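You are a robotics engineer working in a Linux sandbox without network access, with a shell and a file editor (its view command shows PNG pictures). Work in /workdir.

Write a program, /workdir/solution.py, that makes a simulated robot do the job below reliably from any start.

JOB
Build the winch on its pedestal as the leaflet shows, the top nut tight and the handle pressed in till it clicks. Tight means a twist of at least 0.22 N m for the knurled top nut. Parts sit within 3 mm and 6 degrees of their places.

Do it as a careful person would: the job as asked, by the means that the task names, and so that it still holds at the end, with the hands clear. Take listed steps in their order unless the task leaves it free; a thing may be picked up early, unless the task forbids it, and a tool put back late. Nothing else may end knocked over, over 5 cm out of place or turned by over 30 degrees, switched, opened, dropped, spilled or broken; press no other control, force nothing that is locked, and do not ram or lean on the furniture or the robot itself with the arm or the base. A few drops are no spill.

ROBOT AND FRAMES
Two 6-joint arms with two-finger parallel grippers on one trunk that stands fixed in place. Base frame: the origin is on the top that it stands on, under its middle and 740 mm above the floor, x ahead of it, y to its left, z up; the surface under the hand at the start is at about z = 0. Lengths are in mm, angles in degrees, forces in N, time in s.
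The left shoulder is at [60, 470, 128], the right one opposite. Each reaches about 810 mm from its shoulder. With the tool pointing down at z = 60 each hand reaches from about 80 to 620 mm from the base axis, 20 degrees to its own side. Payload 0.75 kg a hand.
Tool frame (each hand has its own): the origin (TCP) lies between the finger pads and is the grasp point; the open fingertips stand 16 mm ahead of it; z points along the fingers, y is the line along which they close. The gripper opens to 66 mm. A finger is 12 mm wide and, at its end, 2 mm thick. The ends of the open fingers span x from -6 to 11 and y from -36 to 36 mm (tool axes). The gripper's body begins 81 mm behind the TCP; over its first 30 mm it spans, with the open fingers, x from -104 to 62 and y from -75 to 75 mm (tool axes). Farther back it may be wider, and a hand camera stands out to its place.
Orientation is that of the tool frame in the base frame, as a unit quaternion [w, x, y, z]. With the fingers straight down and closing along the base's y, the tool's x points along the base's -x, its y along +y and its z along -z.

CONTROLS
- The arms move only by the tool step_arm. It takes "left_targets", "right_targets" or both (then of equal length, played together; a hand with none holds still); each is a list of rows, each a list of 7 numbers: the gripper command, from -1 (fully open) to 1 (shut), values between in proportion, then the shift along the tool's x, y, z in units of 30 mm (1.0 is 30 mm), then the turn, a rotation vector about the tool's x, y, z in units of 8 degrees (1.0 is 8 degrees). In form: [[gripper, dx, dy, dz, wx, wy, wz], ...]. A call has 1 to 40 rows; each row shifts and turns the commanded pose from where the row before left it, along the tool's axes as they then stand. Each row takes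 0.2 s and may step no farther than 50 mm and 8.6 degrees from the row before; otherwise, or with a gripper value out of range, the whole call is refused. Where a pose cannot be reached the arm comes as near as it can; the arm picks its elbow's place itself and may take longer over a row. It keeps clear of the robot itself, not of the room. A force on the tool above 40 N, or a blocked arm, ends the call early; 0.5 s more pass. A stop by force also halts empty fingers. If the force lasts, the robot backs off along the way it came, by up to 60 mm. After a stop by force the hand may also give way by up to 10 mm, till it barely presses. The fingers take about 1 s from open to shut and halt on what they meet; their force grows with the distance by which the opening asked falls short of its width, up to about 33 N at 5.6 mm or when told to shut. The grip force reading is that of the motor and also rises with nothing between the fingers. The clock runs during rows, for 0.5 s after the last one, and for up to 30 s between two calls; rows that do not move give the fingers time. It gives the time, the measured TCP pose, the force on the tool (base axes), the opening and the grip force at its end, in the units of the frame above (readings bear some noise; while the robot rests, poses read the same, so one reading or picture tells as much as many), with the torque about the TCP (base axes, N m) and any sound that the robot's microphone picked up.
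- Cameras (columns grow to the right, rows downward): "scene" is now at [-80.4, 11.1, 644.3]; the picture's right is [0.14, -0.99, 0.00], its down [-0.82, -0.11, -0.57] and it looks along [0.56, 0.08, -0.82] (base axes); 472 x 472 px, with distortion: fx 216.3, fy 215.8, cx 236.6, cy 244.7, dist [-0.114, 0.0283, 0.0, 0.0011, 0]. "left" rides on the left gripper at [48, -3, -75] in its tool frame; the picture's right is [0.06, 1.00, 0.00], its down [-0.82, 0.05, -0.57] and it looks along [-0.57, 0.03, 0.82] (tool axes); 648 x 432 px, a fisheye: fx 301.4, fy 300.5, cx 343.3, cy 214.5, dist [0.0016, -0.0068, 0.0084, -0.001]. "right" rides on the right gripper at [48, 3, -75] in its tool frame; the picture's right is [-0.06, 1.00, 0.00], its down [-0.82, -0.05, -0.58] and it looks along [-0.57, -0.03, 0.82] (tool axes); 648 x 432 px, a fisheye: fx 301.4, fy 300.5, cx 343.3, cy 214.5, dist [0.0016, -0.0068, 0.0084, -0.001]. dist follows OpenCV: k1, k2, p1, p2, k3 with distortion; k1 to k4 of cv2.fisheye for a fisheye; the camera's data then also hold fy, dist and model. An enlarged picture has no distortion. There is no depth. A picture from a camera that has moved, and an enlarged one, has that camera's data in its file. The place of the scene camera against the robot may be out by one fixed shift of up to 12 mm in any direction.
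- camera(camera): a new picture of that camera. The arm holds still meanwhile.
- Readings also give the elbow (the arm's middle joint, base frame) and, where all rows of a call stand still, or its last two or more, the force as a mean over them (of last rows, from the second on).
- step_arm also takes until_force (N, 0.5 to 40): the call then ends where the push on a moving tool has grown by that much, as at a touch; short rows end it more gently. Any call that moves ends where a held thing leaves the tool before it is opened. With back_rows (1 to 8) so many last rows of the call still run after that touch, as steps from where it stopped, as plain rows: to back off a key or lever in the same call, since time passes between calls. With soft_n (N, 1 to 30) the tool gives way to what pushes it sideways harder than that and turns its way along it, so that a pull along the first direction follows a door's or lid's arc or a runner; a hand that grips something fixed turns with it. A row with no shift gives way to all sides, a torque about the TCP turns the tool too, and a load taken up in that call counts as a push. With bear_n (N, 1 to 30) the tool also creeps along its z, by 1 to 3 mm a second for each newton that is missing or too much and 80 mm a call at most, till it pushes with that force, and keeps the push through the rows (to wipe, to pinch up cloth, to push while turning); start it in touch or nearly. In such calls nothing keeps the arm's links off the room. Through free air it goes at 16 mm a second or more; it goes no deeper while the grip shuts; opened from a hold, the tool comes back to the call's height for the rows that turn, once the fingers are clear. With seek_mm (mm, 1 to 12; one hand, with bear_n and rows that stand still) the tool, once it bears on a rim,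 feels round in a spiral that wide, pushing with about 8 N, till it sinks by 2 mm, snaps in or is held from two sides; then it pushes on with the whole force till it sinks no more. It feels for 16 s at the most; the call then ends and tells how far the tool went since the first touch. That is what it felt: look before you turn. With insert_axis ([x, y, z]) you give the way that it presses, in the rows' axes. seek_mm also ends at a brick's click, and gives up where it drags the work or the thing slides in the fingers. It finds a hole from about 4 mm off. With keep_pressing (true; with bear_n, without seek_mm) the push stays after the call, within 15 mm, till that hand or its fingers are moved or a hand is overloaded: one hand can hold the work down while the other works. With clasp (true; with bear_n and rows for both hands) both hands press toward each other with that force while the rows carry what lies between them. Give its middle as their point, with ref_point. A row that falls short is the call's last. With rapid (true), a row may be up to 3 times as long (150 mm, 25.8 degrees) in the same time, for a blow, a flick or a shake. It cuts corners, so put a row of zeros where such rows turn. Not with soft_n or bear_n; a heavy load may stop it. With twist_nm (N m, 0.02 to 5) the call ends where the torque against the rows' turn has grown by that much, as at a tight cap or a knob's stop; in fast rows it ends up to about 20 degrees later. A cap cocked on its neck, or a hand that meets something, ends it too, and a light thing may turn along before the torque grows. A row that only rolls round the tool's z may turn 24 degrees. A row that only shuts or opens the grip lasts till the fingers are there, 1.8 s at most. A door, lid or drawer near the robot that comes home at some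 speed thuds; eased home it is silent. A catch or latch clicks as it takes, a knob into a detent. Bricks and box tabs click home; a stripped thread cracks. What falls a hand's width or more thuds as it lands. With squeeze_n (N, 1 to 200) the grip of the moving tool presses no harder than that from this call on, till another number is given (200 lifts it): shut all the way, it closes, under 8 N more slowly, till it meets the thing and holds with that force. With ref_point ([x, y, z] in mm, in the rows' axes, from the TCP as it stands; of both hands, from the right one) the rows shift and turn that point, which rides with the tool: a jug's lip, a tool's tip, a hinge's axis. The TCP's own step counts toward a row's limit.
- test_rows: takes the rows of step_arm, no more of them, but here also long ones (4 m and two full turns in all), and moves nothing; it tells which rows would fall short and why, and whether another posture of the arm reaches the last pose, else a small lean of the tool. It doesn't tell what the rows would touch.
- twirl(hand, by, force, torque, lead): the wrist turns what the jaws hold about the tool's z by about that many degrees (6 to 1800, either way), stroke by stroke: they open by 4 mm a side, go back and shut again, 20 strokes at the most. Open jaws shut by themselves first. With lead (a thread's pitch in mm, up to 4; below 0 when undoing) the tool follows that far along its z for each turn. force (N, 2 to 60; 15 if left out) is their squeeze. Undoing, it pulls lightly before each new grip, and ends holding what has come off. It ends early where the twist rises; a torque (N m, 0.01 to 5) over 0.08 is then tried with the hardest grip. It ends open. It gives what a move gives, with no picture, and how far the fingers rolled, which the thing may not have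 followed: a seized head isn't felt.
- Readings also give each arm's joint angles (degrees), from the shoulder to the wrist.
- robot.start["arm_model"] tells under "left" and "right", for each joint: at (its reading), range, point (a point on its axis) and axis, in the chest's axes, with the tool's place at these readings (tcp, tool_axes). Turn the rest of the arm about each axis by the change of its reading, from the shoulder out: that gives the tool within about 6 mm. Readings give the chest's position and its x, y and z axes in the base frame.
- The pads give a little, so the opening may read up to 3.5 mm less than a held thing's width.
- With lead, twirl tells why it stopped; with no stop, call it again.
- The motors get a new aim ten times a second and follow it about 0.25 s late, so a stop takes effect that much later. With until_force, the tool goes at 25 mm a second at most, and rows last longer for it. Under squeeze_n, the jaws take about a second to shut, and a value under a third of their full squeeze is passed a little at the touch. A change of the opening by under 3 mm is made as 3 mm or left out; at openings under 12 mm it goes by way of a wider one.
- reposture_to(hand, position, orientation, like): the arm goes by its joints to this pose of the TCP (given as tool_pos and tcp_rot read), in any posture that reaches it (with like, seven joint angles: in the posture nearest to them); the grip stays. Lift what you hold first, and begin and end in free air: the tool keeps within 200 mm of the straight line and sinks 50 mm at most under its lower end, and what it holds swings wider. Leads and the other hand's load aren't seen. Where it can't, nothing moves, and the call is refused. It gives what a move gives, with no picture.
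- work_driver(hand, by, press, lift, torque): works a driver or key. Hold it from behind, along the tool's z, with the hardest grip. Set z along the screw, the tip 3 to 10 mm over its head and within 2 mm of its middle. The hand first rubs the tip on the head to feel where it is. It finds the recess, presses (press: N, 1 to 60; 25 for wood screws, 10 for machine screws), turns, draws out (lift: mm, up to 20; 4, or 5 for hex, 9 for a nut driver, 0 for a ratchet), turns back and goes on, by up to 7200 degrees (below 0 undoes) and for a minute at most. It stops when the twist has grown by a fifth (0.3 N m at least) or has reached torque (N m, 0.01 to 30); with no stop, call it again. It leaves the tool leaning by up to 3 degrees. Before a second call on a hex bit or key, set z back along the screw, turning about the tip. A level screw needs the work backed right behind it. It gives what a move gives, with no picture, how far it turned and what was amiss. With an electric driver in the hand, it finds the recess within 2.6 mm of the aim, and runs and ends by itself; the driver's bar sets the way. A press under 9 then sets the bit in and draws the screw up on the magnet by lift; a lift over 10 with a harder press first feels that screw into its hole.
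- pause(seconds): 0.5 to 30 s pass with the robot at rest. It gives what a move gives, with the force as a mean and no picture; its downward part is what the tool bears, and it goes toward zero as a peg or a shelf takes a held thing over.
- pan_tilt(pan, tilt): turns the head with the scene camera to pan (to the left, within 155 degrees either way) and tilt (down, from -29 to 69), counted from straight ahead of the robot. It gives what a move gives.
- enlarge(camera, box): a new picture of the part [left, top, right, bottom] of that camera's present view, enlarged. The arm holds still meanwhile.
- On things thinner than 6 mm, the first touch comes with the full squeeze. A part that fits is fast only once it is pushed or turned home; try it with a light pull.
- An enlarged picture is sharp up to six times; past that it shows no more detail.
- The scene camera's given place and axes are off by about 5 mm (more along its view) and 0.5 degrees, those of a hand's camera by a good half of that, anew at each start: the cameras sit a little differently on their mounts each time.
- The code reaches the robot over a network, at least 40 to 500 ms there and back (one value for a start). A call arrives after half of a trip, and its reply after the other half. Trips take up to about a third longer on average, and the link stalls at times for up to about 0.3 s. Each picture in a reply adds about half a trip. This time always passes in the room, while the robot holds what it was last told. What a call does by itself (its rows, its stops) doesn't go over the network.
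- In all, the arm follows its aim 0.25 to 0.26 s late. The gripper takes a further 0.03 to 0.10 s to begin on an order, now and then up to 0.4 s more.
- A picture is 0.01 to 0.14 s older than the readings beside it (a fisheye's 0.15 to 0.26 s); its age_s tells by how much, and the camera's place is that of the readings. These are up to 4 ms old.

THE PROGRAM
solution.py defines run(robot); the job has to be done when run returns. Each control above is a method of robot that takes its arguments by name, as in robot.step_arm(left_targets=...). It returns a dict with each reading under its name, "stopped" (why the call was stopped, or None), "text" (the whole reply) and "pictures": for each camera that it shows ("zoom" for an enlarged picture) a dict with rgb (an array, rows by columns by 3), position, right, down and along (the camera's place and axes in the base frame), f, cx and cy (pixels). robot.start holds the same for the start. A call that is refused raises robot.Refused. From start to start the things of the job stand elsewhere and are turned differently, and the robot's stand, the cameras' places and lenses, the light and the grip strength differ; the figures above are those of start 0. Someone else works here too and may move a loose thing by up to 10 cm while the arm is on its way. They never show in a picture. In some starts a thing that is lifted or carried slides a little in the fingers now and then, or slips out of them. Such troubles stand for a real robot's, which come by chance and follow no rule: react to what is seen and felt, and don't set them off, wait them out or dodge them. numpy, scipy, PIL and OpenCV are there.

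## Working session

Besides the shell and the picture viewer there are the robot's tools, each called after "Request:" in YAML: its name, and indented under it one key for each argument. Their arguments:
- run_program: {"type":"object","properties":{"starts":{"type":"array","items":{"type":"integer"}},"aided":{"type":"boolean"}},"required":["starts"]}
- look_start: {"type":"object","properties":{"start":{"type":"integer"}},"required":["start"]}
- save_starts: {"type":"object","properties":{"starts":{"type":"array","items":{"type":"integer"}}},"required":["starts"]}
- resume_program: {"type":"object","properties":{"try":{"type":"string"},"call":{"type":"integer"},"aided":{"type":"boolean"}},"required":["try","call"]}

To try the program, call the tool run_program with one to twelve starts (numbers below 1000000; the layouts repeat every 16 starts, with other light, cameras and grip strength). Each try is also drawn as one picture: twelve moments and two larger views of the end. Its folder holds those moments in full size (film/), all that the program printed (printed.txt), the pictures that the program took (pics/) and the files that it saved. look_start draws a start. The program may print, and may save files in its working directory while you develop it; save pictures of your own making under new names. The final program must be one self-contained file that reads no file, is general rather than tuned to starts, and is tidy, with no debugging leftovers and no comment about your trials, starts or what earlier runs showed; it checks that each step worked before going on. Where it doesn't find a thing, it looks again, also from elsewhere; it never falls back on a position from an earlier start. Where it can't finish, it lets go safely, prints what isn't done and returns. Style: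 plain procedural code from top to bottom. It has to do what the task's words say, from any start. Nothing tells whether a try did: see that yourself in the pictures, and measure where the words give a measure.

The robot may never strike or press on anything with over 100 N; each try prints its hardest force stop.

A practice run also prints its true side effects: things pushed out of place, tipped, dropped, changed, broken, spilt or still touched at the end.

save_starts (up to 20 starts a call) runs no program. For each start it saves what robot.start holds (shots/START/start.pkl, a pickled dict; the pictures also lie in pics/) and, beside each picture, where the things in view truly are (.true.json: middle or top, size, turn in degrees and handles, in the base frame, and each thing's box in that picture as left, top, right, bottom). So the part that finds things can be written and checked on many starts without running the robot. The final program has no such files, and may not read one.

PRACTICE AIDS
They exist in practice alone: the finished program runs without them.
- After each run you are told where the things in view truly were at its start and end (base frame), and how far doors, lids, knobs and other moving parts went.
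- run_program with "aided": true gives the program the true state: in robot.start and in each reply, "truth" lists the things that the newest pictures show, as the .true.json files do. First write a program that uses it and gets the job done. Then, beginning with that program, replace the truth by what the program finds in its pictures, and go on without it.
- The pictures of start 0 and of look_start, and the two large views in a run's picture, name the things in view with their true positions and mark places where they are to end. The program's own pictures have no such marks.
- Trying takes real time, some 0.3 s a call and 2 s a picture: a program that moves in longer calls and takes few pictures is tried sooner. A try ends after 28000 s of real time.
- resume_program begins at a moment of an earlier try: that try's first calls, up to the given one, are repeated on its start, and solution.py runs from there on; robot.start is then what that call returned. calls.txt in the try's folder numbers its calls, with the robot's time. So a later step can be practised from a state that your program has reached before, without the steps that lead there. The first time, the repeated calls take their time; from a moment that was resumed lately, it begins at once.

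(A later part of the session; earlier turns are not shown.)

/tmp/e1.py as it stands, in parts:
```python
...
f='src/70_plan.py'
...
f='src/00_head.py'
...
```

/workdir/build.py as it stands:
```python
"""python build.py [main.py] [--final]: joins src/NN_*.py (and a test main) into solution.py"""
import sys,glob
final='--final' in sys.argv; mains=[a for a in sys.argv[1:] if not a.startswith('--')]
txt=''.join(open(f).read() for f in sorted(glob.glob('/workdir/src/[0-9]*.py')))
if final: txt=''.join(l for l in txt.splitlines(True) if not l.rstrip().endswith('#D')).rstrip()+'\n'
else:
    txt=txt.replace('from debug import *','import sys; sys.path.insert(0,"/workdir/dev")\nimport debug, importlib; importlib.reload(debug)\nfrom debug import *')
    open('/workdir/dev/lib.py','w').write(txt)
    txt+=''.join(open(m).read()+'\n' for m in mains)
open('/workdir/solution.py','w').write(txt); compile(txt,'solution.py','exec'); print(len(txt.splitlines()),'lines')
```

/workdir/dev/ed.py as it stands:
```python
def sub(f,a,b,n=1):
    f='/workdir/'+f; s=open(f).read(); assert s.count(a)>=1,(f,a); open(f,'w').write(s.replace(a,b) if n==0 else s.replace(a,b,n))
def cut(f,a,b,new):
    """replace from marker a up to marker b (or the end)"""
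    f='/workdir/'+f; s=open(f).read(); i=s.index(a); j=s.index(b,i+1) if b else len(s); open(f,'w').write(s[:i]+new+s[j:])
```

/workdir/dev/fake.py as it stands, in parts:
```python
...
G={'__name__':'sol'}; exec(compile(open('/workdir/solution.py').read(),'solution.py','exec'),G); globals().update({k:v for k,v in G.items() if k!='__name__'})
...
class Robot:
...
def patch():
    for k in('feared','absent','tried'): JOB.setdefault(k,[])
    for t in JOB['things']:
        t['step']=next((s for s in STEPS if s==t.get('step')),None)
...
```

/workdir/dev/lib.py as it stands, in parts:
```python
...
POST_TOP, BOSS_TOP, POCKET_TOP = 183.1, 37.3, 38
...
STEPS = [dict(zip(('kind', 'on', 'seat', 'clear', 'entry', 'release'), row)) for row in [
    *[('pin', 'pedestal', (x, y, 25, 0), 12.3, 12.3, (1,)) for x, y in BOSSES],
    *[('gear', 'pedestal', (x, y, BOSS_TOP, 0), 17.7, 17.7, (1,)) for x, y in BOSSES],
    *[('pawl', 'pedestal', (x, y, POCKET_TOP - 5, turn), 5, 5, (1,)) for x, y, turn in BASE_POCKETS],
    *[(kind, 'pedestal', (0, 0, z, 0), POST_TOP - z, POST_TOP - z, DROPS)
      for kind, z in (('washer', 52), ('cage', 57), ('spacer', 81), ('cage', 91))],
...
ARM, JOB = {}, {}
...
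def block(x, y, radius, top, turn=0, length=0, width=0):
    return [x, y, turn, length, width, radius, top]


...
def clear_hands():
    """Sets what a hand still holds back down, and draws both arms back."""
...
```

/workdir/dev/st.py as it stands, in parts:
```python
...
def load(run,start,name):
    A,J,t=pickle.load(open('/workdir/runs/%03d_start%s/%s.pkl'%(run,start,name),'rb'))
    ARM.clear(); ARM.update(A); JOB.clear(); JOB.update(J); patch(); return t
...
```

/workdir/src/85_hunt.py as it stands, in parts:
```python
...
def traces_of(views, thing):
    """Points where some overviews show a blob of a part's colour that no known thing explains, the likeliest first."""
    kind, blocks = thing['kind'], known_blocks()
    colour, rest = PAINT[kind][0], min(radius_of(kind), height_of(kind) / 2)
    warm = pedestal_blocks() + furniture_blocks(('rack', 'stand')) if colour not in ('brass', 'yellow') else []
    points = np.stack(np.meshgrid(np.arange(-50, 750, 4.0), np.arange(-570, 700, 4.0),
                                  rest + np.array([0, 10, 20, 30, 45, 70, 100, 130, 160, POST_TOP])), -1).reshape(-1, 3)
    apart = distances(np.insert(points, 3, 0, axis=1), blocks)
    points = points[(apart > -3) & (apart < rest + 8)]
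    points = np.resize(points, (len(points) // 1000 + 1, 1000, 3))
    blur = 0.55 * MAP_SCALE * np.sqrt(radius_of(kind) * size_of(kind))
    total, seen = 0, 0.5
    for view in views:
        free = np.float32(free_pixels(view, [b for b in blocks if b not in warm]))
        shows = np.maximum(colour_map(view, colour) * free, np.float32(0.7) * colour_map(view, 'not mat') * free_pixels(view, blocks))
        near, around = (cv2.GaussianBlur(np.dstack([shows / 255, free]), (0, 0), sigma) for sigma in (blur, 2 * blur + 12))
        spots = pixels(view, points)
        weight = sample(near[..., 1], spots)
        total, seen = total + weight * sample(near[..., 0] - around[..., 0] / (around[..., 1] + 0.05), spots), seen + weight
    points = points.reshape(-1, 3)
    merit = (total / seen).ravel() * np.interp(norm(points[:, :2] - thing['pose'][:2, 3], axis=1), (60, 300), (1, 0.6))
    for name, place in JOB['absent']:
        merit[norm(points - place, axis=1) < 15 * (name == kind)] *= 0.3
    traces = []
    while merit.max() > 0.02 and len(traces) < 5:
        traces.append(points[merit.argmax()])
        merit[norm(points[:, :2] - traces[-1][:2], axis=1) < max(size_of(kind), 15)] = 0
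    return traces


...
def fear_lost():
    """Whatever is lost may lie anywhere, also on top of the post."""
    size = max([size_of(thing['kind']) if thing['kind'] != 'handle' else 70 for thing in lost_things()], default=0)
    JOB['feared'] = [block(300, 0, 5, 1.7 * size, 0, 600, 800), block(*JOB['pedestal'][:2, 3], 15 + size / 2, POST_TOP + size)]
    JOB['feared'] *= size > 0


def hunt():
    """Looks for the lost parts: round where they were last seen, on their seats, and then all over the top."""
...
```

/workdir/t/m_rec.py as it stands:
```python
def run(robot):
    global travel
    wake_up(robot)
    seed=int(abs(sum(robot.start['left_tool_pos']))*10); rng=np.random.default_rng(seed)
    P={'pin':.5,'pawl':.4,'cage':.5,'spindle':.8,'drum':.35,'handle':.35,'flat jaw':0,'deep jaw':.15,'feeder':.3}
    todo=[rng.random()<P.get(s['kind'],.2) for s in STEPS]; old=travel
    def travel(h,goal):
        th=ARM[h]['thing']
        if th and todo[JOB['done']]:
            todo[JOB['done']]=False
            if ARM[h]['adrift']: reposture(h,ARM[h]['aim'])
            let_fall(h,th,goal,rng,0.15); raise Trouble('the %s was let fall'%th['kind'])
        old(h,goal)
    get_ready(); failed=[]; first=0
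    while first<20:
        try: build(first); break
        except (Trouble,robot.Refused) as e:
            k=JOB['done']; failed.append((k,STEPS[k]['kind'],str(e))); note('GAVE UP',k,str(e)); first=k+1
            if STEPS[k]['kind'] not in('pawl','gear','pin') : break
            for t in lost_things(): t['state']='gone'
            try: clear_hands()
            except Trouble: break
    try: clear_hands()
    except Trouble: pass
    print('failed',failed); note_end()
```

```bash
cd /workdir; cat dev/fake.py dev/dry.py dev/dr.py dev/st.py dev/debug.py; cat /tmp/mc.py
```

```text
"""a crude stand-in for the robot (blank pictures, measure() returns its guess), to shake out bugs"""
import pickle,sys,os,numpy as np
FK=os.environ.get('FK','/tmp/fk'); os.makedirs(FK,exist_ok=True); os.chdir(FK)
if os.path.exists('log.txt'): os.remove('log.txt')
G={'__name__':'sol'}; exec(compile(open('/workdir/solution.py').read(),'solution.py','exec'),G); globals().update({k:v for k,v in G.items() if k!='__name__'})
DBG['keep']=False
class Robot:
    class Refused(Exception): pass
    def __init__(s,n,state=None):
        s.start=pickle.load(open(f'/workdir/shots/{n}/start.pkl','rb')); s.t=0; s.calls=0; s.pics=0; s.rows=0; s.w={h:66. for h in HANDS}; s.cmd={}; s.twist=0
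        for h in HANDS:
            if state: s.cmd[h]=chain(h,state[h]['aim'])[2]
            else:
                q=np.delete(s.start[h+'_joint angles'],2); s.cmd[h]=chain(h,q+droop(h,q)[0])[2]
        if state: s.start.update(s.reply())
        s.start.setdefault('truth',[])
    def reply(s,stopped=None):
        r=dict(time_s=s.t,stopped=stopped,text='',truth=[])
        for h in HANDS:
            a=solve_chain(h,s.cmd[h]); assert np.isfinite(a).all(),'out of reach'
            q=a-droop(h,a)[0]; q=a-droop(h,q)[0]; T=chain(h,q)[2]
            r.update({h+'_tool_pos':T[:3,3].tolist(),h+'_tcp_rot':np.roll(Rotation.from_matrix(T[:3,:3]).as_quat(),1).tolist(),h+'_grip_width':s.w[h],h+'_force':[0,0,0],h+'_moment':[0,0,0],h+'_finger_force':0,h+'_joint angles':np.insert(q,2,0).tolist()})
        return r
    def step_arm(s,left_targets=None,right_targets=None,**k):
        s.calls+=1; stopped=None
        if 'twist_nm' in k and s.twist>=8: return s.reply('twist')
        for h,rows in (('left',left_targets),('right',right_targets)):
            if not rows: continue
            assert 1<=len(rows)<=40
            for row in rows:
                d=np.array(row[1:])*[30,30,30,8,8,8]; assert np.isfinite(d).all() and norm(d[:3])<=50 and norm(d[3:])<=8.6 and abs(row[0])<=1,d
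                s.cmd[h]=s.cmd[h]@pose(d); s.t+=0.2; s.rows+=1
            w=33*(1-row[0])
            if w<1:
                w=(s.w[h] if ARM[h]['thing'] else getattr(s,'want',1.5)-1.5) if s.w[h]>3 else 0
            s.w[h]=w
        if 'twist_nm' in k:
            s.twist+=1
        s.t+=0.5; return s.reply(stopped)
    def reposture_to(s,hand,position,orientation,like=None):
        T=shift(*position); T[:3,:3]=Rotation.from_quat(np.roll(orientation,-1)).as_matrix(); s.cmd[hand]=T; s.calls+=1; return s.reply()
    def camera(s,camera,box=None):
        s.pics+=1; return dict(s.reply(),pictures={camera:dict(s.start['pictures'][camera])})
    enlarge=camera
    def pan_tilt(s,pan,tilt): return s.reply()
    def pause(s,seconds): return s.reply()
def patch():
    for k in('feared','absent','tried'): JOB.setdefault(k,[])
    for t in JOB['things']:
        t['step']=next((s for s in STEPS if s==t.get('step')),None)
def blind():
    G['measure']=lambda pictures,thing,*a,**k:(pose_of(thing),0.9)
"""dry run on the stand-in: python dev/dry.py FIRST N.."""
import os,sys,time,traceback
os.environ['FK']='/tmp/fk%s'%sys.argv[2]
exec(open('/workdir/dev/fake.py').read()); blind()
RUNOF={0:40,1:39,2:38,3:38,4:40,5:39,6:40,7:40,8:40,9:40,10:40,11:40,12:41,13:41,14:41,15:41}
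first=int(sys.argv[1])
for n in map(int,sys.argv[2:]):
    A,J,_=pickle.load(open('/workdir/runs/%03d_start%d/step00.pkl'%(RUNOF[n],n),'rb'))
    ARM.clear(); ARM.update(A); JOB.clear(); JOB.update(J); JOB['tried']=[]; patch()
    for s in STEPS[:first]:
        t=[t for t in JOB['things'] if t['kind']==s['kind'] and t['state']=='loose'][0]
        t.update(pose=seat_of(s)@shift(0,0,-6*(s['kind']=='nut')),state='built',step=s)
    JOB['robot']=R=Robot(n,A); DBG['troubles']=[]; DBG['log']=open('log%d.txt'%n,'w'); DBG['t0']=t0=time.time(); DBG['draw']=False
    G['hunt']=lambda *a:None; G['note_state']=lambda *a:None; G['note_picture']=lambda *a:None; G['note_keep']=lambda *a:None
    G['press_handle0']=G.get('press_handle0',G['press_handle']); G['press_handle']=lambda *a:G['press_handle0'](*a) or True
    G['grasp0']=G.get('grasp0',G['grasp']); G['grasp']=lambda h,t,p:(G['set_fingers'](h,p['opening']),setattr(R,'want',p['width']),G['grasp0'](h,t,p),setattr(R,'want',1.5))
    try: build(first); clear_hands()
    except Trouble as e: print('FAIL',e)
    except Exception: traceback.print_exc()
    L=open('log%d.txt'%n).read().split('\n')
    print(n,'done',JOB['done'],'t',int(R.t),'cpu %d'%(time.time()-t0),'relays',[l.split()[l.split().index('PLAN')+1] for l in L if 'PLAN' in l and '{}' in l],DBG['troubles'][:5],flush=True)
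exec(open('/workdir/dev/st.py').read())
def drop(n,k,run=43):
    d=pickle.load(open('/workdir/runs/%03d_start%d/drop%02d.pkl'%(run,n,k),'rb'))
    ARM.clear(); ARM.update(d['ARM']); JOB.clear(); JOB.update(d['JOB']); patch(); d['thing']=JOB['things'][d['index']]
    return d
def all_drops(run=43):
    return [(int(re.search(r'start(\d+)',f)[1]),int(f[-6:-4])) for f in sorted(glob.glob('/workdir/runs/%03d_start*/drop*.pkl'%run))]
def montage(ims,cols=5,size=280,name='/workdir/v/a.png'):
    out=np.zeros((-(-len(ims)//cols)*size,cols*size,3),np.uint8)
    for i,(im,tag) in enumerate(ims):
        im=cv2.resize((255*(im/255.)**.75).astype(np.uint8)[:,:,::-1].copy(),(size,size),interpolation=cv2.INTER_AREA)
        cv2.putText(im,tag,(3,14),0,0.5,(0,255,255),1,cv2.LINE_AA); out[i//cols*size:(i//cols+1)*size,i%cols*size:(i%cols+1)*size]=im
    cv2.imwrite(name,out)
"""exec this, then load(run,start,name): offline planning state"""
import sys,os,glob,pickle; sys.path.insert(0,'/workdir/dev')
os.makedirs('/tmp/off',exist_ok=True); os.chdir('/tmp/off')
import lib; from lib import *
def load(run,start,name):
    A,J,t=pickle.load(open('/workdir/runs/%03d_start%s/%s.pkl'%(run,start,name),'rb'))
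    ARM.clear(); ARM.update(A); JOB.clear(); JOB.update(J); patch(); return t
def patch():
    for k in('feared','absent','tried'): JOB.setdefault(k,[])
    for t in JOB['things']:
        t['step']=next((s for s in STEPS if s==t.get('step')),None)
def things(kind): return [t for t in JOB['things'] if t['kind']==kind]
def plan_picture(extra=(),name='/workdir/v/a.png',s=1.2):
    im=np.full((int(900*s),int(1300*s),3),255,np.uint8)
    P=lambda p:np.c_[(700-p[:,1])*s,(800-p[:,0])*s].astype(np.int32)
    for b in sorted(list(all_obstacles())+list(extra),key=lambda b:b[6]):
        x,y,turn,l,w,r,top=b
        rim=circle(max(r,.1),0,count=24)[:,:3]; rim+=np.sign(rim)*(l,w,0)
        c=int(max(0,230-top*1.1)); q=P(carry(shift(x,y,0)@about(2,turn),rim))
        cv2.fillConvexPoly(im,q,(c,c,255) if any(b is u for u in JOB['unknown']) else (c,c,c)); cv2.polylines(im,[q],True,(0,0,0))
    for t in JOB['things']:
        if t['state']=='loose': cv2.putText(im,t['kind'],tuple(map(int,P(t['pose'][None,:3,3])[0]+(8,-8))),0,0.5,(200,0,0),1,cv2.LINE_AA)
    cv2.imwrite(name,im)
RUNOF={0:40,1:39,2:38,3:38,4:40,5:39,6:40,7:40,8:40,9:40,10:40,11:40,12:41,13:41,14:41,15:41}
def at_step(n,k,keep=None):
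    """layout n as it would be before step k; keep: index among things of the part that is to remain loose"""
    load(RUNOF[n],n,'step00'); JOB['tried']=[]; JOB.setdefault('not there',[])
    for h in HANDS: ARM[h].update(q=PARK_POSTURE.copy(),aim=PARK_POSTURE.copy(),width=66)
    for s in STEPS[:k]:
        t=[t for i,t in enumerate(JOB['things']) if t['kind']==s['kind'] and t['state']=='loose' and i!=keep][0]
        t.update(pose=seat_of(s)@shift(0,0,-6*(s['kind']=='nut')),state='built',step=s)
def views_of(run,n,name='views'):
    V,T=pickle.load(open('/workdir/runs/%03d_start%d/%s.pkl'%(run,n,name),'rb')); return V
import numpy as np, pickle, time, os, sys, cv2
np.set_printoptions(precision=2,suppress=True,linewidth=220)
DBG={'pics':[],'log':None,'t':0,'n':0,'truth':None,'calls':0,'keep':False,'fits':0}
def _sol():
    f=sys._getframe(2)
    return f.f_globals
def note(*a):
    if a[0]=='TROUBLE': DBG.setdefault('troubles',[]).append('%d %s'%(DBG['t'],a[1][:50]))
    if DBG['log'] is None: DBG['log']=open('log.txt','a'); DBG['t0']=time.time()
    print('[%4d %4.0f p%d]'%(DBG['t'],time.time()-DBG['t0'],DBG['n']),*[np.round(x,2) if isinstance(x,(float,np.floating)) else x for x in a],file=DBG['log'],flush=True)
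def note_call(h,reply):
    DBG['t']=reply['time_s']; DBG['calls']+=1
    if reply['stopped']: note('STOPPED',h,reply['stopped'])
    for l in reply['text'].split('\n'):
        if l and not l.startswith(('time_s','left_','right_','chest ','head pan','left joints allow','right joints allow','stops so far','stopped in')): note('TEXT',l[:400])
def note_settle(h,k,miss):
    DBG['settle']=(k,miss)
    if DBG.get('verbose'): note('  settle',k,miss)
def note_picture(p,reply):
    p['n']=DBG['n']; DBG['n']+=1
    if reply.get('truth'): DBG['truth']=reply['truth']; p['truth']=reply['truth']
    os.makedirs('fit',exist_ok=True); cv2.imwrite('fit/%03d_raw.jpg'%p['n'],p['rgb'][:,:,::-1],[cv2.IMWRITE_JPEG_QUALITY,92])
    if DBG['keep']:
        os.makedirs('pk',exist_ok=True); pickle.dump(p,open('pk/%03d.pkl'%p['n'],'wb'))
def note_fit(p,seen,edges_from,tag=''):
    g=sys._getframe(1).f_globals
    if not DBG.get('draw',True) or 'n' not in p: return
    E=edges_from(np.linalg.inv(seen)[:3,3],p); u=g['project'](p,g['carry'](seen,E[:,:3])); ok=g['uncovered'](p,u)
    im=p.setdefault('drawn',(255*(p['rgb']/255.)**.7).astype(np.uint8)[:,:,::-1].copy())
    for x,k in zip(u,ok):
        if np.abs(x).max()<5000: cv2.circle(im,(int(x[0]*16),int(x[1]*16)),14,(255,0,255) if k else (0,0,255),-1,cv2.LINE_AA,4)
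    if 'n' not in p: return
    cv2.putText(im,'%d %s'%(p['n'],tag),(3,16),0,0.6,(0,255,255),1,cv2.LINE_AA)
    os.makedirs('fit',exist_ok=True); cv2.imwrite('fit/%03d.jpg'%p['n'],im,[cv2.IMWRITE_JPEG_QUALITY,90])
def note_plan(thing,plan):
    g=plan['grip']; lean=np.degrees(np.arctan2(g[2,0],-g[2,2]))
    note('PLAN',thing['kind'],thing['pose'][:3,3],plan['hand'],'lean %.0f score %.1f'%(lean,plan['score']),{k:float(v) for k,v in plan.items() if k in('angle','seat_spin','release')},plan['relay'][:2,3] if 'relay' in plan else '')
def note_creep(h,change,moved,bias):
    if DBG.get('verbose'): note('    creep',change,moved,bias)
def note_views(views):
    pickle.dump(([{k:(x.round().astype(np.uint8) if k=='rgb' else x) for k,x in v.items() if k in('rgb','fingers','camera','pose','f','cx','cy')} for v in views],sys._getframe(1).f_globals['JOB']['robot'].start.get('truth')),open('views.pkl' if not os.path.exists('step00.pkl') else 'views_%d.pkl'%DBG['t'],'wb'))
def note_state(name):
    g=sys._getframe(1).f_globals
    if name=='trouble': name+='%d'%DBG['t']
    note('STATE',name,'t=%.2f'%DBG['t'])
    pickle.dump(({h:dict(a,reply=None) for h,a in g['ARM'].items()},{k:v for k,v in g['JOB'].items() if k not in('robot','hook')},DBG['t']),open(name+'.pkl','wb'))
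def note_end():
    note_state_g=sys._getframe(1).f_globals; J=note_state_g['JOB']
    note('END',J['done']); print('done',J['done'],'real %.0f s'%(time.time()-DBG['t0']),'troubles',DBG.get('troubles',[]))

def note_keep(p,yes):
    if yes: os.makedirs('pk',exist_ok=True); pickle.dump({k:v for k,v in p.items() if k!='drawn'},open('pk/%03d.pkl'%p['n'],'wb'))
exec(open('/workdir/dev/st.py').read())
import time
lib.note=lambda *a:None
rng=np.random.default_rng(int(sys.argv[1])); t0=time.time(); N=0
while time.time()-t0<float(sys.argv[2]):
    n=int(rng.integers(16)); k=int(rng.integers(20)); step=STEPS[k]; kind=step['kind']
    if kind in('washer','spindle'): continue
    at_step(n,k); th=things(kind); th=[t for t in th if t['state']=='loose']; t=th[rng.integers(len(th))]
    for o in th:
        if o is not t and step['on']!='drum' and kind!='pawl': pass
    a=rng.uniform(0,360); r=rng.uniform(40,100); at=shift(*r*about(2,a)[:2,0],0)@t['pose']
    if kind=='handle' and abs(at[2,1])<0.5: continue
    b=part_balls(kind); high=np.insert(carry(shift(0,0,1e4)@at,b[:,:3]),3,b[:,3],axis=1)
    if distances(high,[x[:6]+[2e4] for x in all_obstacles(t)]).min()<8: continue
    for o in th:
        if o is not t: o['state']='lost'
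    t['pose']=at; N+=1
    if step['on']=='drum' and not place_options(t,step): step=STEPS[23-k]
    try: choose(step)
    except Trouble as e: print(N,n,k,kind,at[:2,3].round(),(at[:2,3]-JOB['pedestal'][:2,3]).round(),str(e),len(takings_of(t)),flush=True)
    except Exception as e: print(N,n,k,kind,repr(e)[:60],flush=True)
print('total',N)
```

```bash
cd /workdir; python - <<'E'
import sys; sys.path.insert(0,'dev')
from ed import *
sub('src/85_hunt.py',"""    JOB['feared'] = [block(300, 0, 5, 1.7 * size, 0, 600, 800), block(*JOB['pedestal'][:2, 3], 15 + size / 2, POST_TOP + size)]
    JOB['feared'] *= size > 0
""","""    anywhere = [block(300, 0, 5, 1.7 * size, 0, 600, 800), block(*JOB['pedestal'][:2, 3], 15 + size / 2, POST_TOP + size)]
    JOB['feared'] = anywhere if size else []
""")
E
python build.py t/drop.py t/m_rec.py
cat > /tmp/h1.py <<'E'
import os,sys,time,traceback,glob
os.environ['FK']='/tmp/fkh'
exec(open('/workdir/dev/fake.py').read())
import re
cases=[(int(re.search(r'start(\d+)',f)[1]),int(f[-6:-4])) for f in sorted(glob.glob('/workdir/runs/043_start*/drop*.pkl'))]
print(len(cases))
for n,k in cases[int(sys.argv[1])::int(sys.argv[2])]:
    d=pickle.load(open('/workdir/runs/043_start%d/drop%02d.pkl'%(n,k),'rb'))
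    ARM.clear(); ARM.update(d['ARM']); JOB.clear(); JOB.update(d['JOB']); patch(); th=JOB['things'][d['index']]
    JOB['done']=next(i for i,s in enumerate(STEPS) if s['kind']==th['kind'])
    JOB['robot']=R=Robot(0,ARM); DBG['troubles']=[]; DBG['log']=open('log.txt','a'); DBG['t0']=t0=time.time(); DBG['draw']=False
    for f in('note_state','note_picture','note_keep','note_views'): G[f]=lambda *a:None
    V=list(d['views']); C=[c for c in d['close']]
    G['overview']=lambda h,p:dict(V[R.pics%len(V)]) if setattr(R,'pics',R.pics+1) is None else 0
    cnt=itertools.count()
    G['snap']=lambda *a:dict(C[next(cnt)%len(C)])
    try:
        fear_lost(); clear_hands(); hunt(); JOB['feared']=[]
        print(n,k,th['kind'],th['state'],'t',int(R.t),'cpu %d'%(time.time()-t0),flush=True)
    except Trouble as e: print(n,k,th['kind'],'FAIL',e)
    except Exception: traceback.print_exc(limit=-3)
E
python - <<'E'
import pickle
d=pickle.load(open('/workdir/runs/043_start'+sorted(__import__('os').listdir('/workdir/runs'))[-9].split('start')[1]+'/drop01.pkl','rb')) if 0 else None
E
ls runs | grep 043; OMP_NUM_THREADS=1 timeout 550 python /tmp/h1.py 0 12
```

```text
2535 lines
043_start16
043_start17
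043_start18
043_start19
043_start22
043_start25
043_start26
043_start31
128
16 0 pin loose t 14 cpu 5
16 12 pawl loose t 17 cpu 9
17 5 pawl loose t 16 cpu 15
18 11 pawl loose t 20 cpu 24
19 14 ring loose t 111 cpu 47
22 19 handle loose t 9 cpu 1
26 5 pawl loose t 14 cpu 10
31 12 pawl loose t 27 cpu 14Traceback (most recent call last):
  File "solution.py", line 2406, in hunt
    if pin_down(thing, point):
       ~~~~~~~~^^^^^^^^^^^^^^
  File "solution.py", line 2358, in pin_down
    pictures.append(snap(h, carry(inv(camera_pose(h, ARM[h]['q'])), around), 0))
                    ~~~~^^^^^^^^^^^^^^^^^^^^^^^^^^^^^^^^^^^^^^^^^^^^^^^^^^^^^^^
  File "/tmp/h1.py", line 16, in <lambda>
    G['snap']=lambda *a:dict(C[next(cnt)%len(C)])
                               ~~~~~~~~~^~~~~~~
ZeroDivisionError: integer modulo by zero
Traceback (most recent call last):
  File "solution.py", line 2307, in any_pose
    at = max((polished(pictures, thing, at, cell) for at in rough_poses(pictures, thing, point, cell)), key=lambda fit: fit[0])[1]
                                                            ~~~~~~~~~~~^^^^^^^^^^^^^^^^^^^^^^^^^^^^^^
  File "solution.py", line 2265, in rough_poses
    match, shrink = match_map(picture, seen, edges, 30 * cell * picture['scale'])
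                    ~~~~~~~~~^^^^^^^^^^^^^^^^^^^^^^^^^^^^^^^^^^^^^^^^^^^^^^^^^^^^
  File "solution.py", line 813, in match_map
    match = np.zeros((2 * r + 1, 2 * r + 1), np.float32)
ValueError: negative dimensions are not allowed
Traceback (most recent call last):
  File "solution.py", line 2406, in hunt
    if pin_down(thing, point):
       ~~~~~~~~^^^^^^^^^^^^^^
  File "solution.py", line 2358, in pin_down
    pictures.append(snap(h, carry(inv(camera_pose(h, ARM[h]['q'])), around), 0))
                    ~~~~^^^^^^^^^^^^^^^^^^^^^^^^^^^^^^^^^^^^^^^^^^^^^^^^^^^^^^^
  File "/tmp/h1.py", line 16, in <lambda>
    G['snap']=lambda *a:dict(C[next(cnt)%len(C)])
                               ~~~~~~~~~^~~~~~~
ZeroDivisionError: integer modulo by zero
```

Request:
run_program:
  starts: [32,34,35,36,41,42,44,47]
  aided: true

```text
start 32: the program ran to its end; ended at 3884 s after 1777 calls; force stops 0; side effects: none; picture: runs/045_start32/film.png
truly, at the start (base frame, mm): gear pin middle [648.0, -153.0, 15.0], turned 21.0 degrees; gear middle [524.0, 147.0, 6.0], turned 44.0 degrees; gear pin middle [369.0, -113.0, 15.0], turned 104.0 degrees; gear middle [314.0, -210.0, 6.0], turned 86.0 degrees; pawl middle [565.0, -144.0, 7.0], turned -152.0 degrees; pawl middle [433.0, -264.0, 7.0], turned 112.0 degrees; pawl middle [327.0, -155.0, 7.0], turned 128.0 degrees; pawl middle [283.0, -126.0, 7.0], turned -9.0 degrees; drum washer middle [495.0, -204.0, 15.0], turned -90.0 degrees; roller cage middle [386.0, -222.0, 12.0], turned -104.0 degrees; roller cage middle [632.0, -267.0, 12.0], turned -73.0 degrees; spacer middle [305.0, -289.0, 5.0], turned -46.0 degrees; drum middle [402.0, 284.0, 50.0], turned -89.0 degrees; deep jaw middle [340.0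, 459.0, 17.0], turned 14.0 degrees; stripper ring middle [502.0, 48.0, 5.0], turned -38.0 degrees; flat jaw middle [272.0, 290.0, 8.0], turned 169.0 degrees
truly, at the end (base frame, mm): gear pin middle [380.0, 64.0, 40.0], turned 52.0 degrees; gear middle [379.0, 135.0, 43.0], turned 45.0 degrees; gear pin middle [380.0, 135.0, 40.0], turned 68.0 degrees; gear middle [380.0, 64.0, 43.0], turned 2.0 degrees; pawl middle [409.0, 122.0, 40.0], turned 141.0 degrees; pawl middle [353.0, 103.0, 128.0], turned -97.0 degrees; pawl middle [350.0, 78.0, 40.0], turned -39.0 degrees; roller cage middle [380.0, 100.0, 69.0], turned -44.0 degrees; spacer middle [380.0, 100.0, 86.0], turned -111.0 degrees; drum middle [379.0, 101.0, 76.0], turned -95.0 degrees; deep jaw middle [380.0, 100.0, 134.0], turned -155.0 degrees; stripper ring middle [380.0, 100.0, 145.0], turned 84.0 degrees; flat jaw middle [380.0, 100.0, 158.0], turned -106.0 degrees; feeder arm middle [363.0, 101.0, 170.0], turned -91.0 degrees; spindle middle [380.0, 100.0, 145.0], turned -138.0 degrees; knurled top nut middle [380.0, 100.0, 181.0], turned -31.0 degrees
failed [(19, 'handle', 'no hand can take the handle')]
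done 19 real 2478 s troubles ['644 the pawl was let fall', '873 the cage was let fall', '1185 the cage was let fall', '1284 the cage slipped out', '1705 the pawl slipped out', '2013 the deep jaw was let fall', '2143 the ring is not where it was', '2373 the feeder was let fall', '2931 the spindle was let fall', '3065 the spindle is not under the hand', '3085 the spindle is not under the hand', '3122 the spindle slipped out', '3276 the right arm cannot reach', '3358 the right arm cannot reach', '3577 the handle was let fall', '3628 the handle is not where it was', '3698 the handle is not where it was', '3766 the handle is not where it was', '3836 the handle is not where it was', '3867 no hand can take the handle', '3884 no hand can take the handle', '3884 no hand can take the handle']

start 34: the program ran to its end; ended at 3050 s after 1552 calls; force stops 0; side effects: none; picture: runs/045_start34/film.png
truly, at the start (base frame, mm): gear pin middle [319.0, -367.0, 15.0], turned 167.0 degrees; gear middle [540.0, -288.0, 6.0], turned -173.0 degrees; gear pin middle [545.0, 47.0, 15.0], turned -89.0 degrees; gear middle [507.0, -121.0, 6.0], turned -17.0 degrees; pawl middle [272.0, -248.0, 7.0], turned 91.0 degrees; pawl middle [344.0, -246.0, 7.0], turned 6.0 degrees; pawl middle [334.0, -152.0, 7.0], turned -161.0 degrees; pawl middle [250.0, -204.0, 7.0], turned -159.0 degrees; drum washer middle [445.0, -354.0, 15.0], turned -90.0 degrees; roller cage middle [441.0, 31.0, 12.0], turned -104.0 degrees; roller cage middle [139.0, -280.0, 12.0], turned -128.0 degrees; spacer middle [267.0, -442.0, 5.0], turned -159.0 degrees; drum middle [299.0, 147.0, 50.0], turned 152.0 degrees; deep jaw middle [610.0, 273.0, 17.0], turned 4.0 degrees; stripper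 ring middle [88.0, 103.0, 5.0], turned 174.0 degrees; flat jaw middle [146.0, 311.0, 8.0], turned 63.0 degrees
truly, at the end (base frame, mm): gear middle [329.0, -15.0, 43.0], turned 113.0 degrees; gear pin middle [330.0, -15.0, 40.0], turned -170.0 degrees; gear middle [330.0, -84.0, 43.0], turned 113.0 degrees; roller cage middle [330.0, -50.0, 69.0], turned -127.0 degrees; drum middle [330.0, -51.0, 76.0], turned 87.0 degrees; deep jaw middle [330.0, -49.0, 134.0], turned 46.0 degrees; stripper ring middle [329.0, -49.0, 145.0], turned -135.0 degrees; flat jaw middle [330.0, -49.0, 158.0], turned -82.0 degrees; feeder arm middle [313.0, -50.0, 170.0], turned -90.0 degrees; spindle middle [330.0, -50.0, 145.0], turned -32.0 degrees; knurled top nut middle [330.0, -50.0, 181.0], turned -137.0 degrees; lock-in handle middle [328.0, -147.0, 252.0], turned -91.0 degrees
failed []
done 20 real 2128 s troubles ['745 the cage was let fall', '793 the cage is not where it was', '1164 the pawl was let fall', '2247 the spindle was let fall', '2391 the spindle is not under the hand', '2446 the spindle is not under the hand', '2555 the spindle is not where it was', '2647 the spindle is not under the hand', '2668 the spindle is not under the hand']

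start 35: the program ran to its end; ended at 2667 s after 1389 calls; force stops 0; side effects: none; picture: runs/045_start35/film.png
truly, at the start (base frame, mm): gear pin middle [280.0, -337.0, 15.0], turned -103.0 degrees; gear middle [194.0, -27.0, 6.0], turned 163.0 degrees; gear pin middle [297.0, -362.0, 15.0], turned 86.0 degrees; gear middle [112.0, -277.0, 6.0], turned -21.0 degrees; pawl middle [434.0, -148.0, 7.0], turned -93.0 degrees; pawl middle [313.0, -212.0, 7.0], turned -157.0 degrees; pawl middle [273.0, 43.0, 7.0], turned -75.0 degrees; pawl middle [184.0, -225.0, 7.0], turned 0.0 degrees; drum washer middle [495.0, -304.0, 15.0], turned -90.0 degrees; roller cage middle [505.0, -23.0, 12.0], turned 98.0 degrees; roller cage middle [275.0, -147.0, 12.0], turned 178.0 degrees; spacer middle [541.0, -396.0, 5.0], turned -115.0 degrees; drum middle [399.0, 168.0, 50.0], turned -88.0 degrees; deep jaw middle [408.0, 297.0, 17.0], turned -95.0 degrees; stripper ring middle [137.0, 46.0, 5.0], turned 179.0 degrees; flat jaw middle [161.0, 338.0, 8.0], turned -104.0 degrees
truly, at the end (base frame, mm): gear middle [380.0, 36.0, 43.0], turned -179.0 degrees; pawl middle [409.0, 22.0, 40.0], turned 141.0 degrees; drum washer middle [380.0, 0.0, 54.0], turned -98.0 degrees; roller cage middle [380.0, 0.0, 103.0], turned 24.0 degrees; roller cage middle [380.0, 0.0, 69.0], turned -161.0 degrees; drum middle [381.0, 0.0, 76.0], turned -90.0 degrees; deep jaw middle [380.0, 0.0, 134.0], turned -146.0 degrees; stripper ring middle [379.0, 0.0, 145.0], turned 71.0 degrees; flat jaw middle [380.0, 0.0, 158.0], turned -40.0 degrees; feeder arm middle [363.0, 0.0, 170.0], turned -90.0 degrees; spindle middle [531.0, -190.0, 24.0], turned 41.0 degrees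; knurled top nut middle [380.0, 0.0, 181.0], turned -32.0 degrees; lock-in handle middle [510.0, 286.0, 69.0], turned 90.0 degrees
failed [(18, 'spindle', 'no hand can take the spindle')]
done 18 real 1695 s troubles ['268 the pin was let fall', '364 the right arm was stopped on its way: out of reach', '391 the pin is not under the hand', '411 the pin is not where it was', '456 the pin is not under the hand', '490 the fingers do not get round the pin', '527 the pin was let fall', '838 the gear slipped out', '1173 the cage was let fall', '1395 the cage was let fall', '2113 the feeder was let fall', '2631 the spindle was let fall', '2656 no hand can take the spindle', '2666 no hand can take the spindle', '2666 no hand can take the spindle', '2666 no hand can take the spindle', '2666 no hand can take the spindle', '2666 no hand can take the spindle', '2666 no hand can take the spindle']

start 36: the program ran to its end; ended at 3331 s after 1546 calls; force stops 0; side effects: none; picture: runs/045_start36/film.png
truly, at the start (base frame, mm): gear pin middle [565.0, 206.0, 15.0], turned -99.0 degrees; gear middle [344.0, -91.0, 6.0], turned 3.0 degrees; gear middle [595.0, -87.0, 6.0], turned 132.0 degrees; pawl middle [386.0, -23.0, 7.0], turned -94.0 degrees; pawl middle [415.0, -28.0, 7.0], turned -38.0 degrees; pawl middle [324.0, 60.0, 7.0], turned -25.0 degrees; pawl middle [262.0, 182.0, 7.0], turned -45.0 degrees; drum washer middle [495.0, -104.0, 15.0], turned -90.0 degrees; roller cage middle [224.0, -116.0, 12.0], turned 78.0 degrees; roller cage middle [210.0, 189.0, 12.0], turned -78.0 degrees; spacer middle [512.0, 123.0, 5.0], turned -87.0 degrees; drum middle [405.0, 370.0, 50.0], turned -177.0 degrees; deep jaw middle [408.0, 603.0,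 17.0], turned -154.0 degrees; stripper ring middle [497.0, 239.0, 5.0], turned -128.0 degrees; flat jaw middle [208.0, 532.0, 8.0], turned -7.0 degrees; feeder arm middle [328.0, -170.0, 5.0], turned -34.0 degrees
truly, at the end (base frame, mm): gear pin middle [496.0, 239.0, 4.0], turned -172.0 degrees; gear middle [379.0, 236.0, 43.0], turned -22.0 degrees; pawl middle [410.0, 222.0, 40.0], turned 141.0 degrees; pawl middle [405.0, 199.0, 128.0], turned 88.0 degrees; pawl middle [351.0, 178.0, 40.0], turned -39.0 degrees; pawl middle [352.0, 201.0, 128.0], turned -91.0 degrees; roller cage middle [380.0, 200.0, 103.0], turned 22.0 degrees; roller cage middle [380.0, 200.0, 69.0], turned -38.0 degrees; spacer middle [380.0, 200.0, 86.0], turned -119.0 degrees; drum middle [379.0, 200.0, 76.0], turned -92.0 degrees; deep jaw middle [380.0, 200.0, 134.0], turned 52.0 degrees; stripper ring middle [381.0, 200.0, 145.0], turned 5.0 degrees; flat jaw middle [380.0, 200.0, 158.0], turned 153.0 degrees; feeder arm middle [364.0, 200.0, 170.0], turned -91.0 degrees; spindle middle [380.0, 200.0, 145.0], turned -30.0 degrees; knurled top nut middle [380.0, 200.0, 181.0], turned -80.0 degrees
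failed [(1, 'pin', 'no hand can take the pin')]
done 20 real 2400 s troubles ['303 the pin was let fall', '736 no hand can take the pin', '744 no hand can take the pin', '744 no hand can take the pin', '744 no hand can take the pin', '744 no hand can take the pin', '744 no hand can take the pin', '744 no hand can take the pin', '744 no hand can take the pin', '862 the gear was let fall', '1291 the cage was let fall', '1484 the cage was let fall', '1595 the cage slipped out', '1905 the pawl was let fall', '2283 the feeder was let fall', '2824 the spindle was let fall']

start 41: the program ran to its end; ended at 2756 s after 1427 calls; force stops 4, the hardest at 57 N; side effects: st pin on the floor; picture: runs/045_start41/film.png
truly, at the start (base frame, mm): gear pin middle [150.0, -329.0, 15.0], turned 145.0 degrees; gear middle [293.0, -71.0, 6.0], turned -67.0 degrees; gear pin middle [236.0, -2.0, 15.0], turned -79.0 degrees; gear middle [88.0, 50.0, 6.0], turned 179.0 degrees; pawl middle [144.0, 47.0, 7.0], turned -3.0 degrees; pawl middle [389.0, 99.0, 7.0], turned -1.0 degrees; pawl middle [175.0, -183.0, 7.0], turned 47.0 degrees; pawl middle [94.0, -111.0, 7.0], turned -178.0 degrees; drum washer middle [395.0, -204.0, 15.0], turned -90.0 degrees; roller cage middle [-2.0, 175.0, 12.0], turned 152.0 degrees; roller cage middle [141.0, 205.0, 12.0], turned -90.0 degrees; spacer middle [202.0, -241.0, 5.0], turned -47.0 degrees; drum middle [299.0, 341.0, 50.0], turned 116.0 degrees; deep jaw middle [376.0, 565.0, 17.0], turned -50.0 degrees; stripper ring middle [147.0, 283.0, 5.0], turned -96.0 degrees; flat jaw middle [18.0, 276.0, 8.0], turned -14.0 degrees
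truly, at the end (base frame, mm): gear pin middle [-706.0, -312.0, -736.0], turned -77.0 degrees; gear middle [281.0, 65.0, 43.0], turned 45.0 degrees; pawl middle [310.0, 122.0, 40.0], turned 141.0 degrees; pawl middle [254.0, 99.0, 128.0], turned -90.0 degrees; drum washer middle [280.0, 100.0, 54.0], turned -135.0 degrees; roller cage middle [280.0, 100.0, 103.0], turned -85.0 degrees; drum middle [280.0, 99.0, 76.0], turned 90.0 degrees; deep jaw middle [279.0, 100.0, 134.0], turned 83.0 degrees; stripper ring middle [279.0, 101.0, 145.0], turned -75.0 degrees; flat jaw middle [280.0, 100.0, 158.0], turned -34.0 degrees; feeder arm middle [263.0, 101.0, 170.0], turned -90.0 degrees; spindle middle [280.0, 100.0, 145.0], turned 41.0 degrees; knurled top nut middle [280.0, 100.0, 181.0], turned 30.0 degrees; lock-in handle middle [279.0, 3.0, 252.0], turned -91.0 degrees
failed [(1, 'pin', 'no hand can take the pin')]
done 20 real 2043 s troubles ['269 the pin was let fall', '514 no hand can take the pin', '520 no hand can take the pin', '520 no hand can take the pin', '520 no hand can take the pin', '520 no hand can take the pin', '520 no hand can take the pin', '520 no hand can take the pin', '520 no hand can take the pin', '560 the gear was let fall', '676 the gear was let fall', '1284 the pawl was let fall', '1522 the fingers do not get round the ring', '1547 the ring was let fall', '2120 the spindle was let fall', '2341 the handle was let fall', '2383 the handle is not where it was', '2422 the handle is not where it was', '2487 the handle is not under the hand']

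start 42: the program ran to its end; ended at 3203 s after 1571 calls; force stops 0; side effects: none; picture: runs/045_start42/film.png
truly, at the start (base frame, mm): gear pin middle [574.0, 21.0, 15.0], turned 56.0 degrees; gear middle [103.0, -134.0, 6.0], turned -62.0 degrees; gear pin middle [502.0, 88.0, 15.0], turned 28.0 degrees; gear middle [201.0, -220.0, 6.0], turned -155.0 degrees; pawl middle [173.0, -144.0, 7.0], turned 62.0 degrees; pawl middle [541.0, 12.0, 7.0], turned 121.0 degrees; pawl middle [243.0, -102.0, 7.0], turned -163.0 degrees; pawl middle [267.0, -152.0, 7.0], turned -20.0 degrees; drum washer middle [495.0, -204.0, 15.0], turned -90.0 degrees; roller cage middle [397.0, -34.0, 12.0], turned 75.0 degrees; roller cage middle [286.0, -40.0, 12.0], turned -14.0 degrees; spacer middle [659.0, -141.0, 5.0], turned -147.0 degrees; drum middle [373.0, 320.0, 50.0], turned -158.0 degrees; deep jaw middle [383.0, 465.0, 17.0], turned -83.0 degrees; stripper ring middle [137.0, 95.0, 5.0], turned 26.0 degrees; flat jaw middle [183.0, 249.0, 8.0], turned -114.0 degrees
truly, at the end (base frame, mm): gear pin middle [379.0, 135.0, 40.0], turned -11.0 degrees; gear middle [379.0, 135.0, 43.0], turned -1.0 degrees; gear pin middle [387.0, 256.0, 4.0], turned 100.0 degrees; gear middle [380.0, 64.0, 43.0], turned -67.0 degrees; pawl middle [350.0, 79.0, 40.0], turned -39.0 degrees; pawl middle [407.0, 99.0, 128.0], turned 89.0 degrees; pawl middle [409.0, 122.0, 40.0], turned 141.0 degrees; pawl middle [355.0, 102.0, 128.0], turned -90.0 degrees; roller cage middle [380.0, 100.0, 69.0], turned 71.0 degrees; roller cage middle [380.0, 100.0, 103.0], turned 41.0 degrees; spacer middle [380.0, 100.0, 86.0], turned -163.0 degrees; drum middle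 [381.0, 100.0, 76.0], turned 88.0 degrees; deep jaw middle [380.0, 101.0, 134.0], turned 168.0 degrees; stripper ring middle [380.0, 101.0, 145.0], turned -116.0 degrees; flat jaw middle [380.0, 101.0, 158.0], turned 180.0 degrees; feeder arm middle [363.0, 100.0, 170.0], turned 87.0 degrees
failed [(1, 'pin', 'no hand can take the pin')]
done 20 real 2271 s troubles ['281 the pin was let fall', '505 no hand can take the pin', '513 no hand can take the pin', '513 no hand can take the pin', '513 no hand can take the pin', '513 no hand can take the pin', '513 no hand can take the pin', '513 no hand can take the pin', '513 no hand can take the pin', '621 the gear was let fall', '946 the cage was let fall', '1364 the pawl was let fall', '1452 the pawl is not under the hand', '1466 the pawl is not where it was', '2042 the feeder was let fall', '2602 the spindle was let fall', '2669 the right arm was stopped on its way: out of reach', '2843 the handle was let fall', '2887 the handle is not where it was']

start 44: the program ran to its end; ended at 3131 s after 1595 calls; force stops 0; side effects: none; picture: runs/045_start44/film.png
truly, at the start (base frame, mm): gear pin middle [212.0, -218.0, 15.0], turned 6.0 degrees; gear middle [205.0, -91.0, 6.0], turned -28.0 degrees; gear pin middle [506.0, 216.0, 15.0], turned 131.0 degrees; gear middle [148.0, -322.0, 6.0], turned 105.0 degrees; pawl middle [478.0, 124.0, 7.0], turned 125.0 degrees; pawl middle [386.0, -66.0, 7.0], turned 148.0 degrees; pawl middle [373.0, -150.0, 7.0], turned 149.0 degrees; pawl middle [527.0, -184.0, 7.0], turned -75.0 degrees; drum washer middle [445.0, -204.0, 15.0], turned -90.0 degrees; roller cage middle [273.0, -52.0, 12.0], turned 149.0 degrees; roller cage middle [192.0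, 9.0, 12.0], turned -82.0 degrees; spacer middle [333.0, -226.0, 5.0], turned -80.0 degrees; drum middle [350.0, 246.0, 50.0], turned 125.0 degrees; deep jaw middle [258.0, 430.0, 17.0], turned -91.0 degrees; stripper ring middle [145.0, 157.0, 5.0], turned 158.0 degrees; flat jaw middle [189.0, 582.0, 8.0], turned -49.0 degrees
truly, at the end (base frame, mm): gear pin middle [330.0, 65.0, 40.0], turned -124.0 degrees; gear middle [329.0, 135.0, 43.0], turned -111.0 degrees; gear pin middle [330.0, 135.0, 40.0], turned -65.0 degrees; gear middle [330.0, 65.0, 43.0], turned -23.0 degrees; pawl middle [304.0, 101.0, 128.0], turned -91.0 degrees; pawl middle [300.0, 78.0, 40.0], turned -39.0 degrees; roller cage middle [330.0, 100.0, 103.0], turned 60.0 degrees; roller cage middle [330.0, 100.0, 69.0], turned 67.0 degrees; spacer middle [330.0, 100.0, 86.0], turned 28.0 degrees; drum middle [331.0, 100.0, 76.0], turned -92.0 degrees; deep jaw middle [330.0, 100.0, 134.0], turned 13.0 degrees; stripper ring middle [330.0, 100.0, 145.0], turned 70.0 degrees; flat jaw middle [330.0, 100.0, 158.0], turned 150.0 degrees; feeder arm middle [313.0, 100.0, 170.0], turned -89.0 degrees; spindle middle [330.0, 100.0, 145.0], turned -87.0 degrees; knurled top nut middle [330.0, 100.0, 181.0], turned -1.0 degrees
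failed []
done 20 real 2071 s troubles ['252 the handle is not where it was', '406 the gear is not under the hand', '424 the gear is not where it was', '491 the gear was let fall', '684 the pawl was let fall', '1134 the washer is not on its seat', '1331 the spacer was let fall', '1448 the spacer is not on its seat', '1880 the pawl was let fall', '2294 the feeder was let fall', '2417 the nut slipped out']

start 47: the program ran to its end; ended at 2730 s after 1564 calls; force stops 0; side effects: none; picture: runs/045_start47/film.png
truly, at the start (base frame, mm): gear pin middle [539.0, 72.0, 15.0], turned -13.0 degrees; gear middle [495.0, 12.0, 6.0], turned -112.0 degrees; gear pin middle [552.0, -175.0, 15.0], turned -176.0 degrees; gear middle [262.0, -164.0, 6.0], turned -155.0 degrees; pawl middle [318.0, -145.0, 7.0], turned -52.0 degrees; pawl middle [263.0, 67.0, 7.0], turned -36.0 degrees; pawl middle [169.0, -198.0, 7.0], turned 98.0 degrees; pawl middle [510.0, -56.0, 7.0], turned 167.0 degrees; drum washer middle [495.0, -304.0, 15.0], turned -90.0 degrees; roller cage middle [476.0, -399.0, 12.0], turned -129.0 degrees; roller cage middle [215.0, -424.0, 12.0], turned -155.0 degrees; spacer middle [235.0, -47.0, 5.0], turned 64.0 degrees; drum middle [353.0, 197.0, 50.0], turned -94.0 degrees; deep jaw middle [407.0, 324.0, 17.0], turned -83.0 degrees; stripper ring middle [134.0, 13.0, 5.0], turned 82.0 degrees; flat jaw middle [175.0, 305.0, 8.0], turned -120.0 degrees
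truly, at the end (base frame, mm): gear pin middle [380.0, 35.0, 40.0], turned -57.0 degrees; gear middle [379.0, -35.0, 43.0], turned 68.0 degrees; gear middle [379.0, 35.0, 43.0], turned -180.0 degrees; pawl middle [407.0, 0.0, 128.0], turned 91.0 degrees; pawl middle [410.0, 22.0, 40.0], turned 141.0 degrees; pawl middle [351.0, -22.0, 40.0], turned -39.0 degrees; roller cage middle [380.0, 0.0, 69.0], turned 36.0 degrees; roller cage middle [380.0, 0.0, 103.0], turned 20.0 degrees; spacer middle [380.0, 0.0, 86.0], turned 92.0 degrees; drum middle [381.0, 0.0, 76.0], turned -92.0 degrees; deep jaw middle [380.0, 0.0, 134.0], turned -175.0 degrees; stripper ring middle [380.0, 0.0, 145.0], turned -30.0 degrees; flat jaw middle [380.0, 0.0, 158.0], turned -18.0 degrees; feeder arm middle [363.0, 0.0, 170.0], turned 90.0 degrees; spindle middle [490.0, -159.0, 90.0], turned -79.0 degrees; knurled top nut middle [380.0, 0.0, 181.0], turned -5.0 degrees
failed [(18, 'spindle', 'no hand can take the spindle')]
done 18 real 2087 s troubles ['446 the gear was let fall', '896 the cage was let fall', '1155 the pawl was let fall', '1652 the feeder was let fall', '2134 the spindle was let fall', '2559 no spindle is to be seen', '2720 no hand can take the spindle', '2730 no hand can take the spindle', '2730 no hand can take the spindle', '2730 no hand can take the spindle', '2730 no hand can take the spindle', '2730 no hand can take the spindle']
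```

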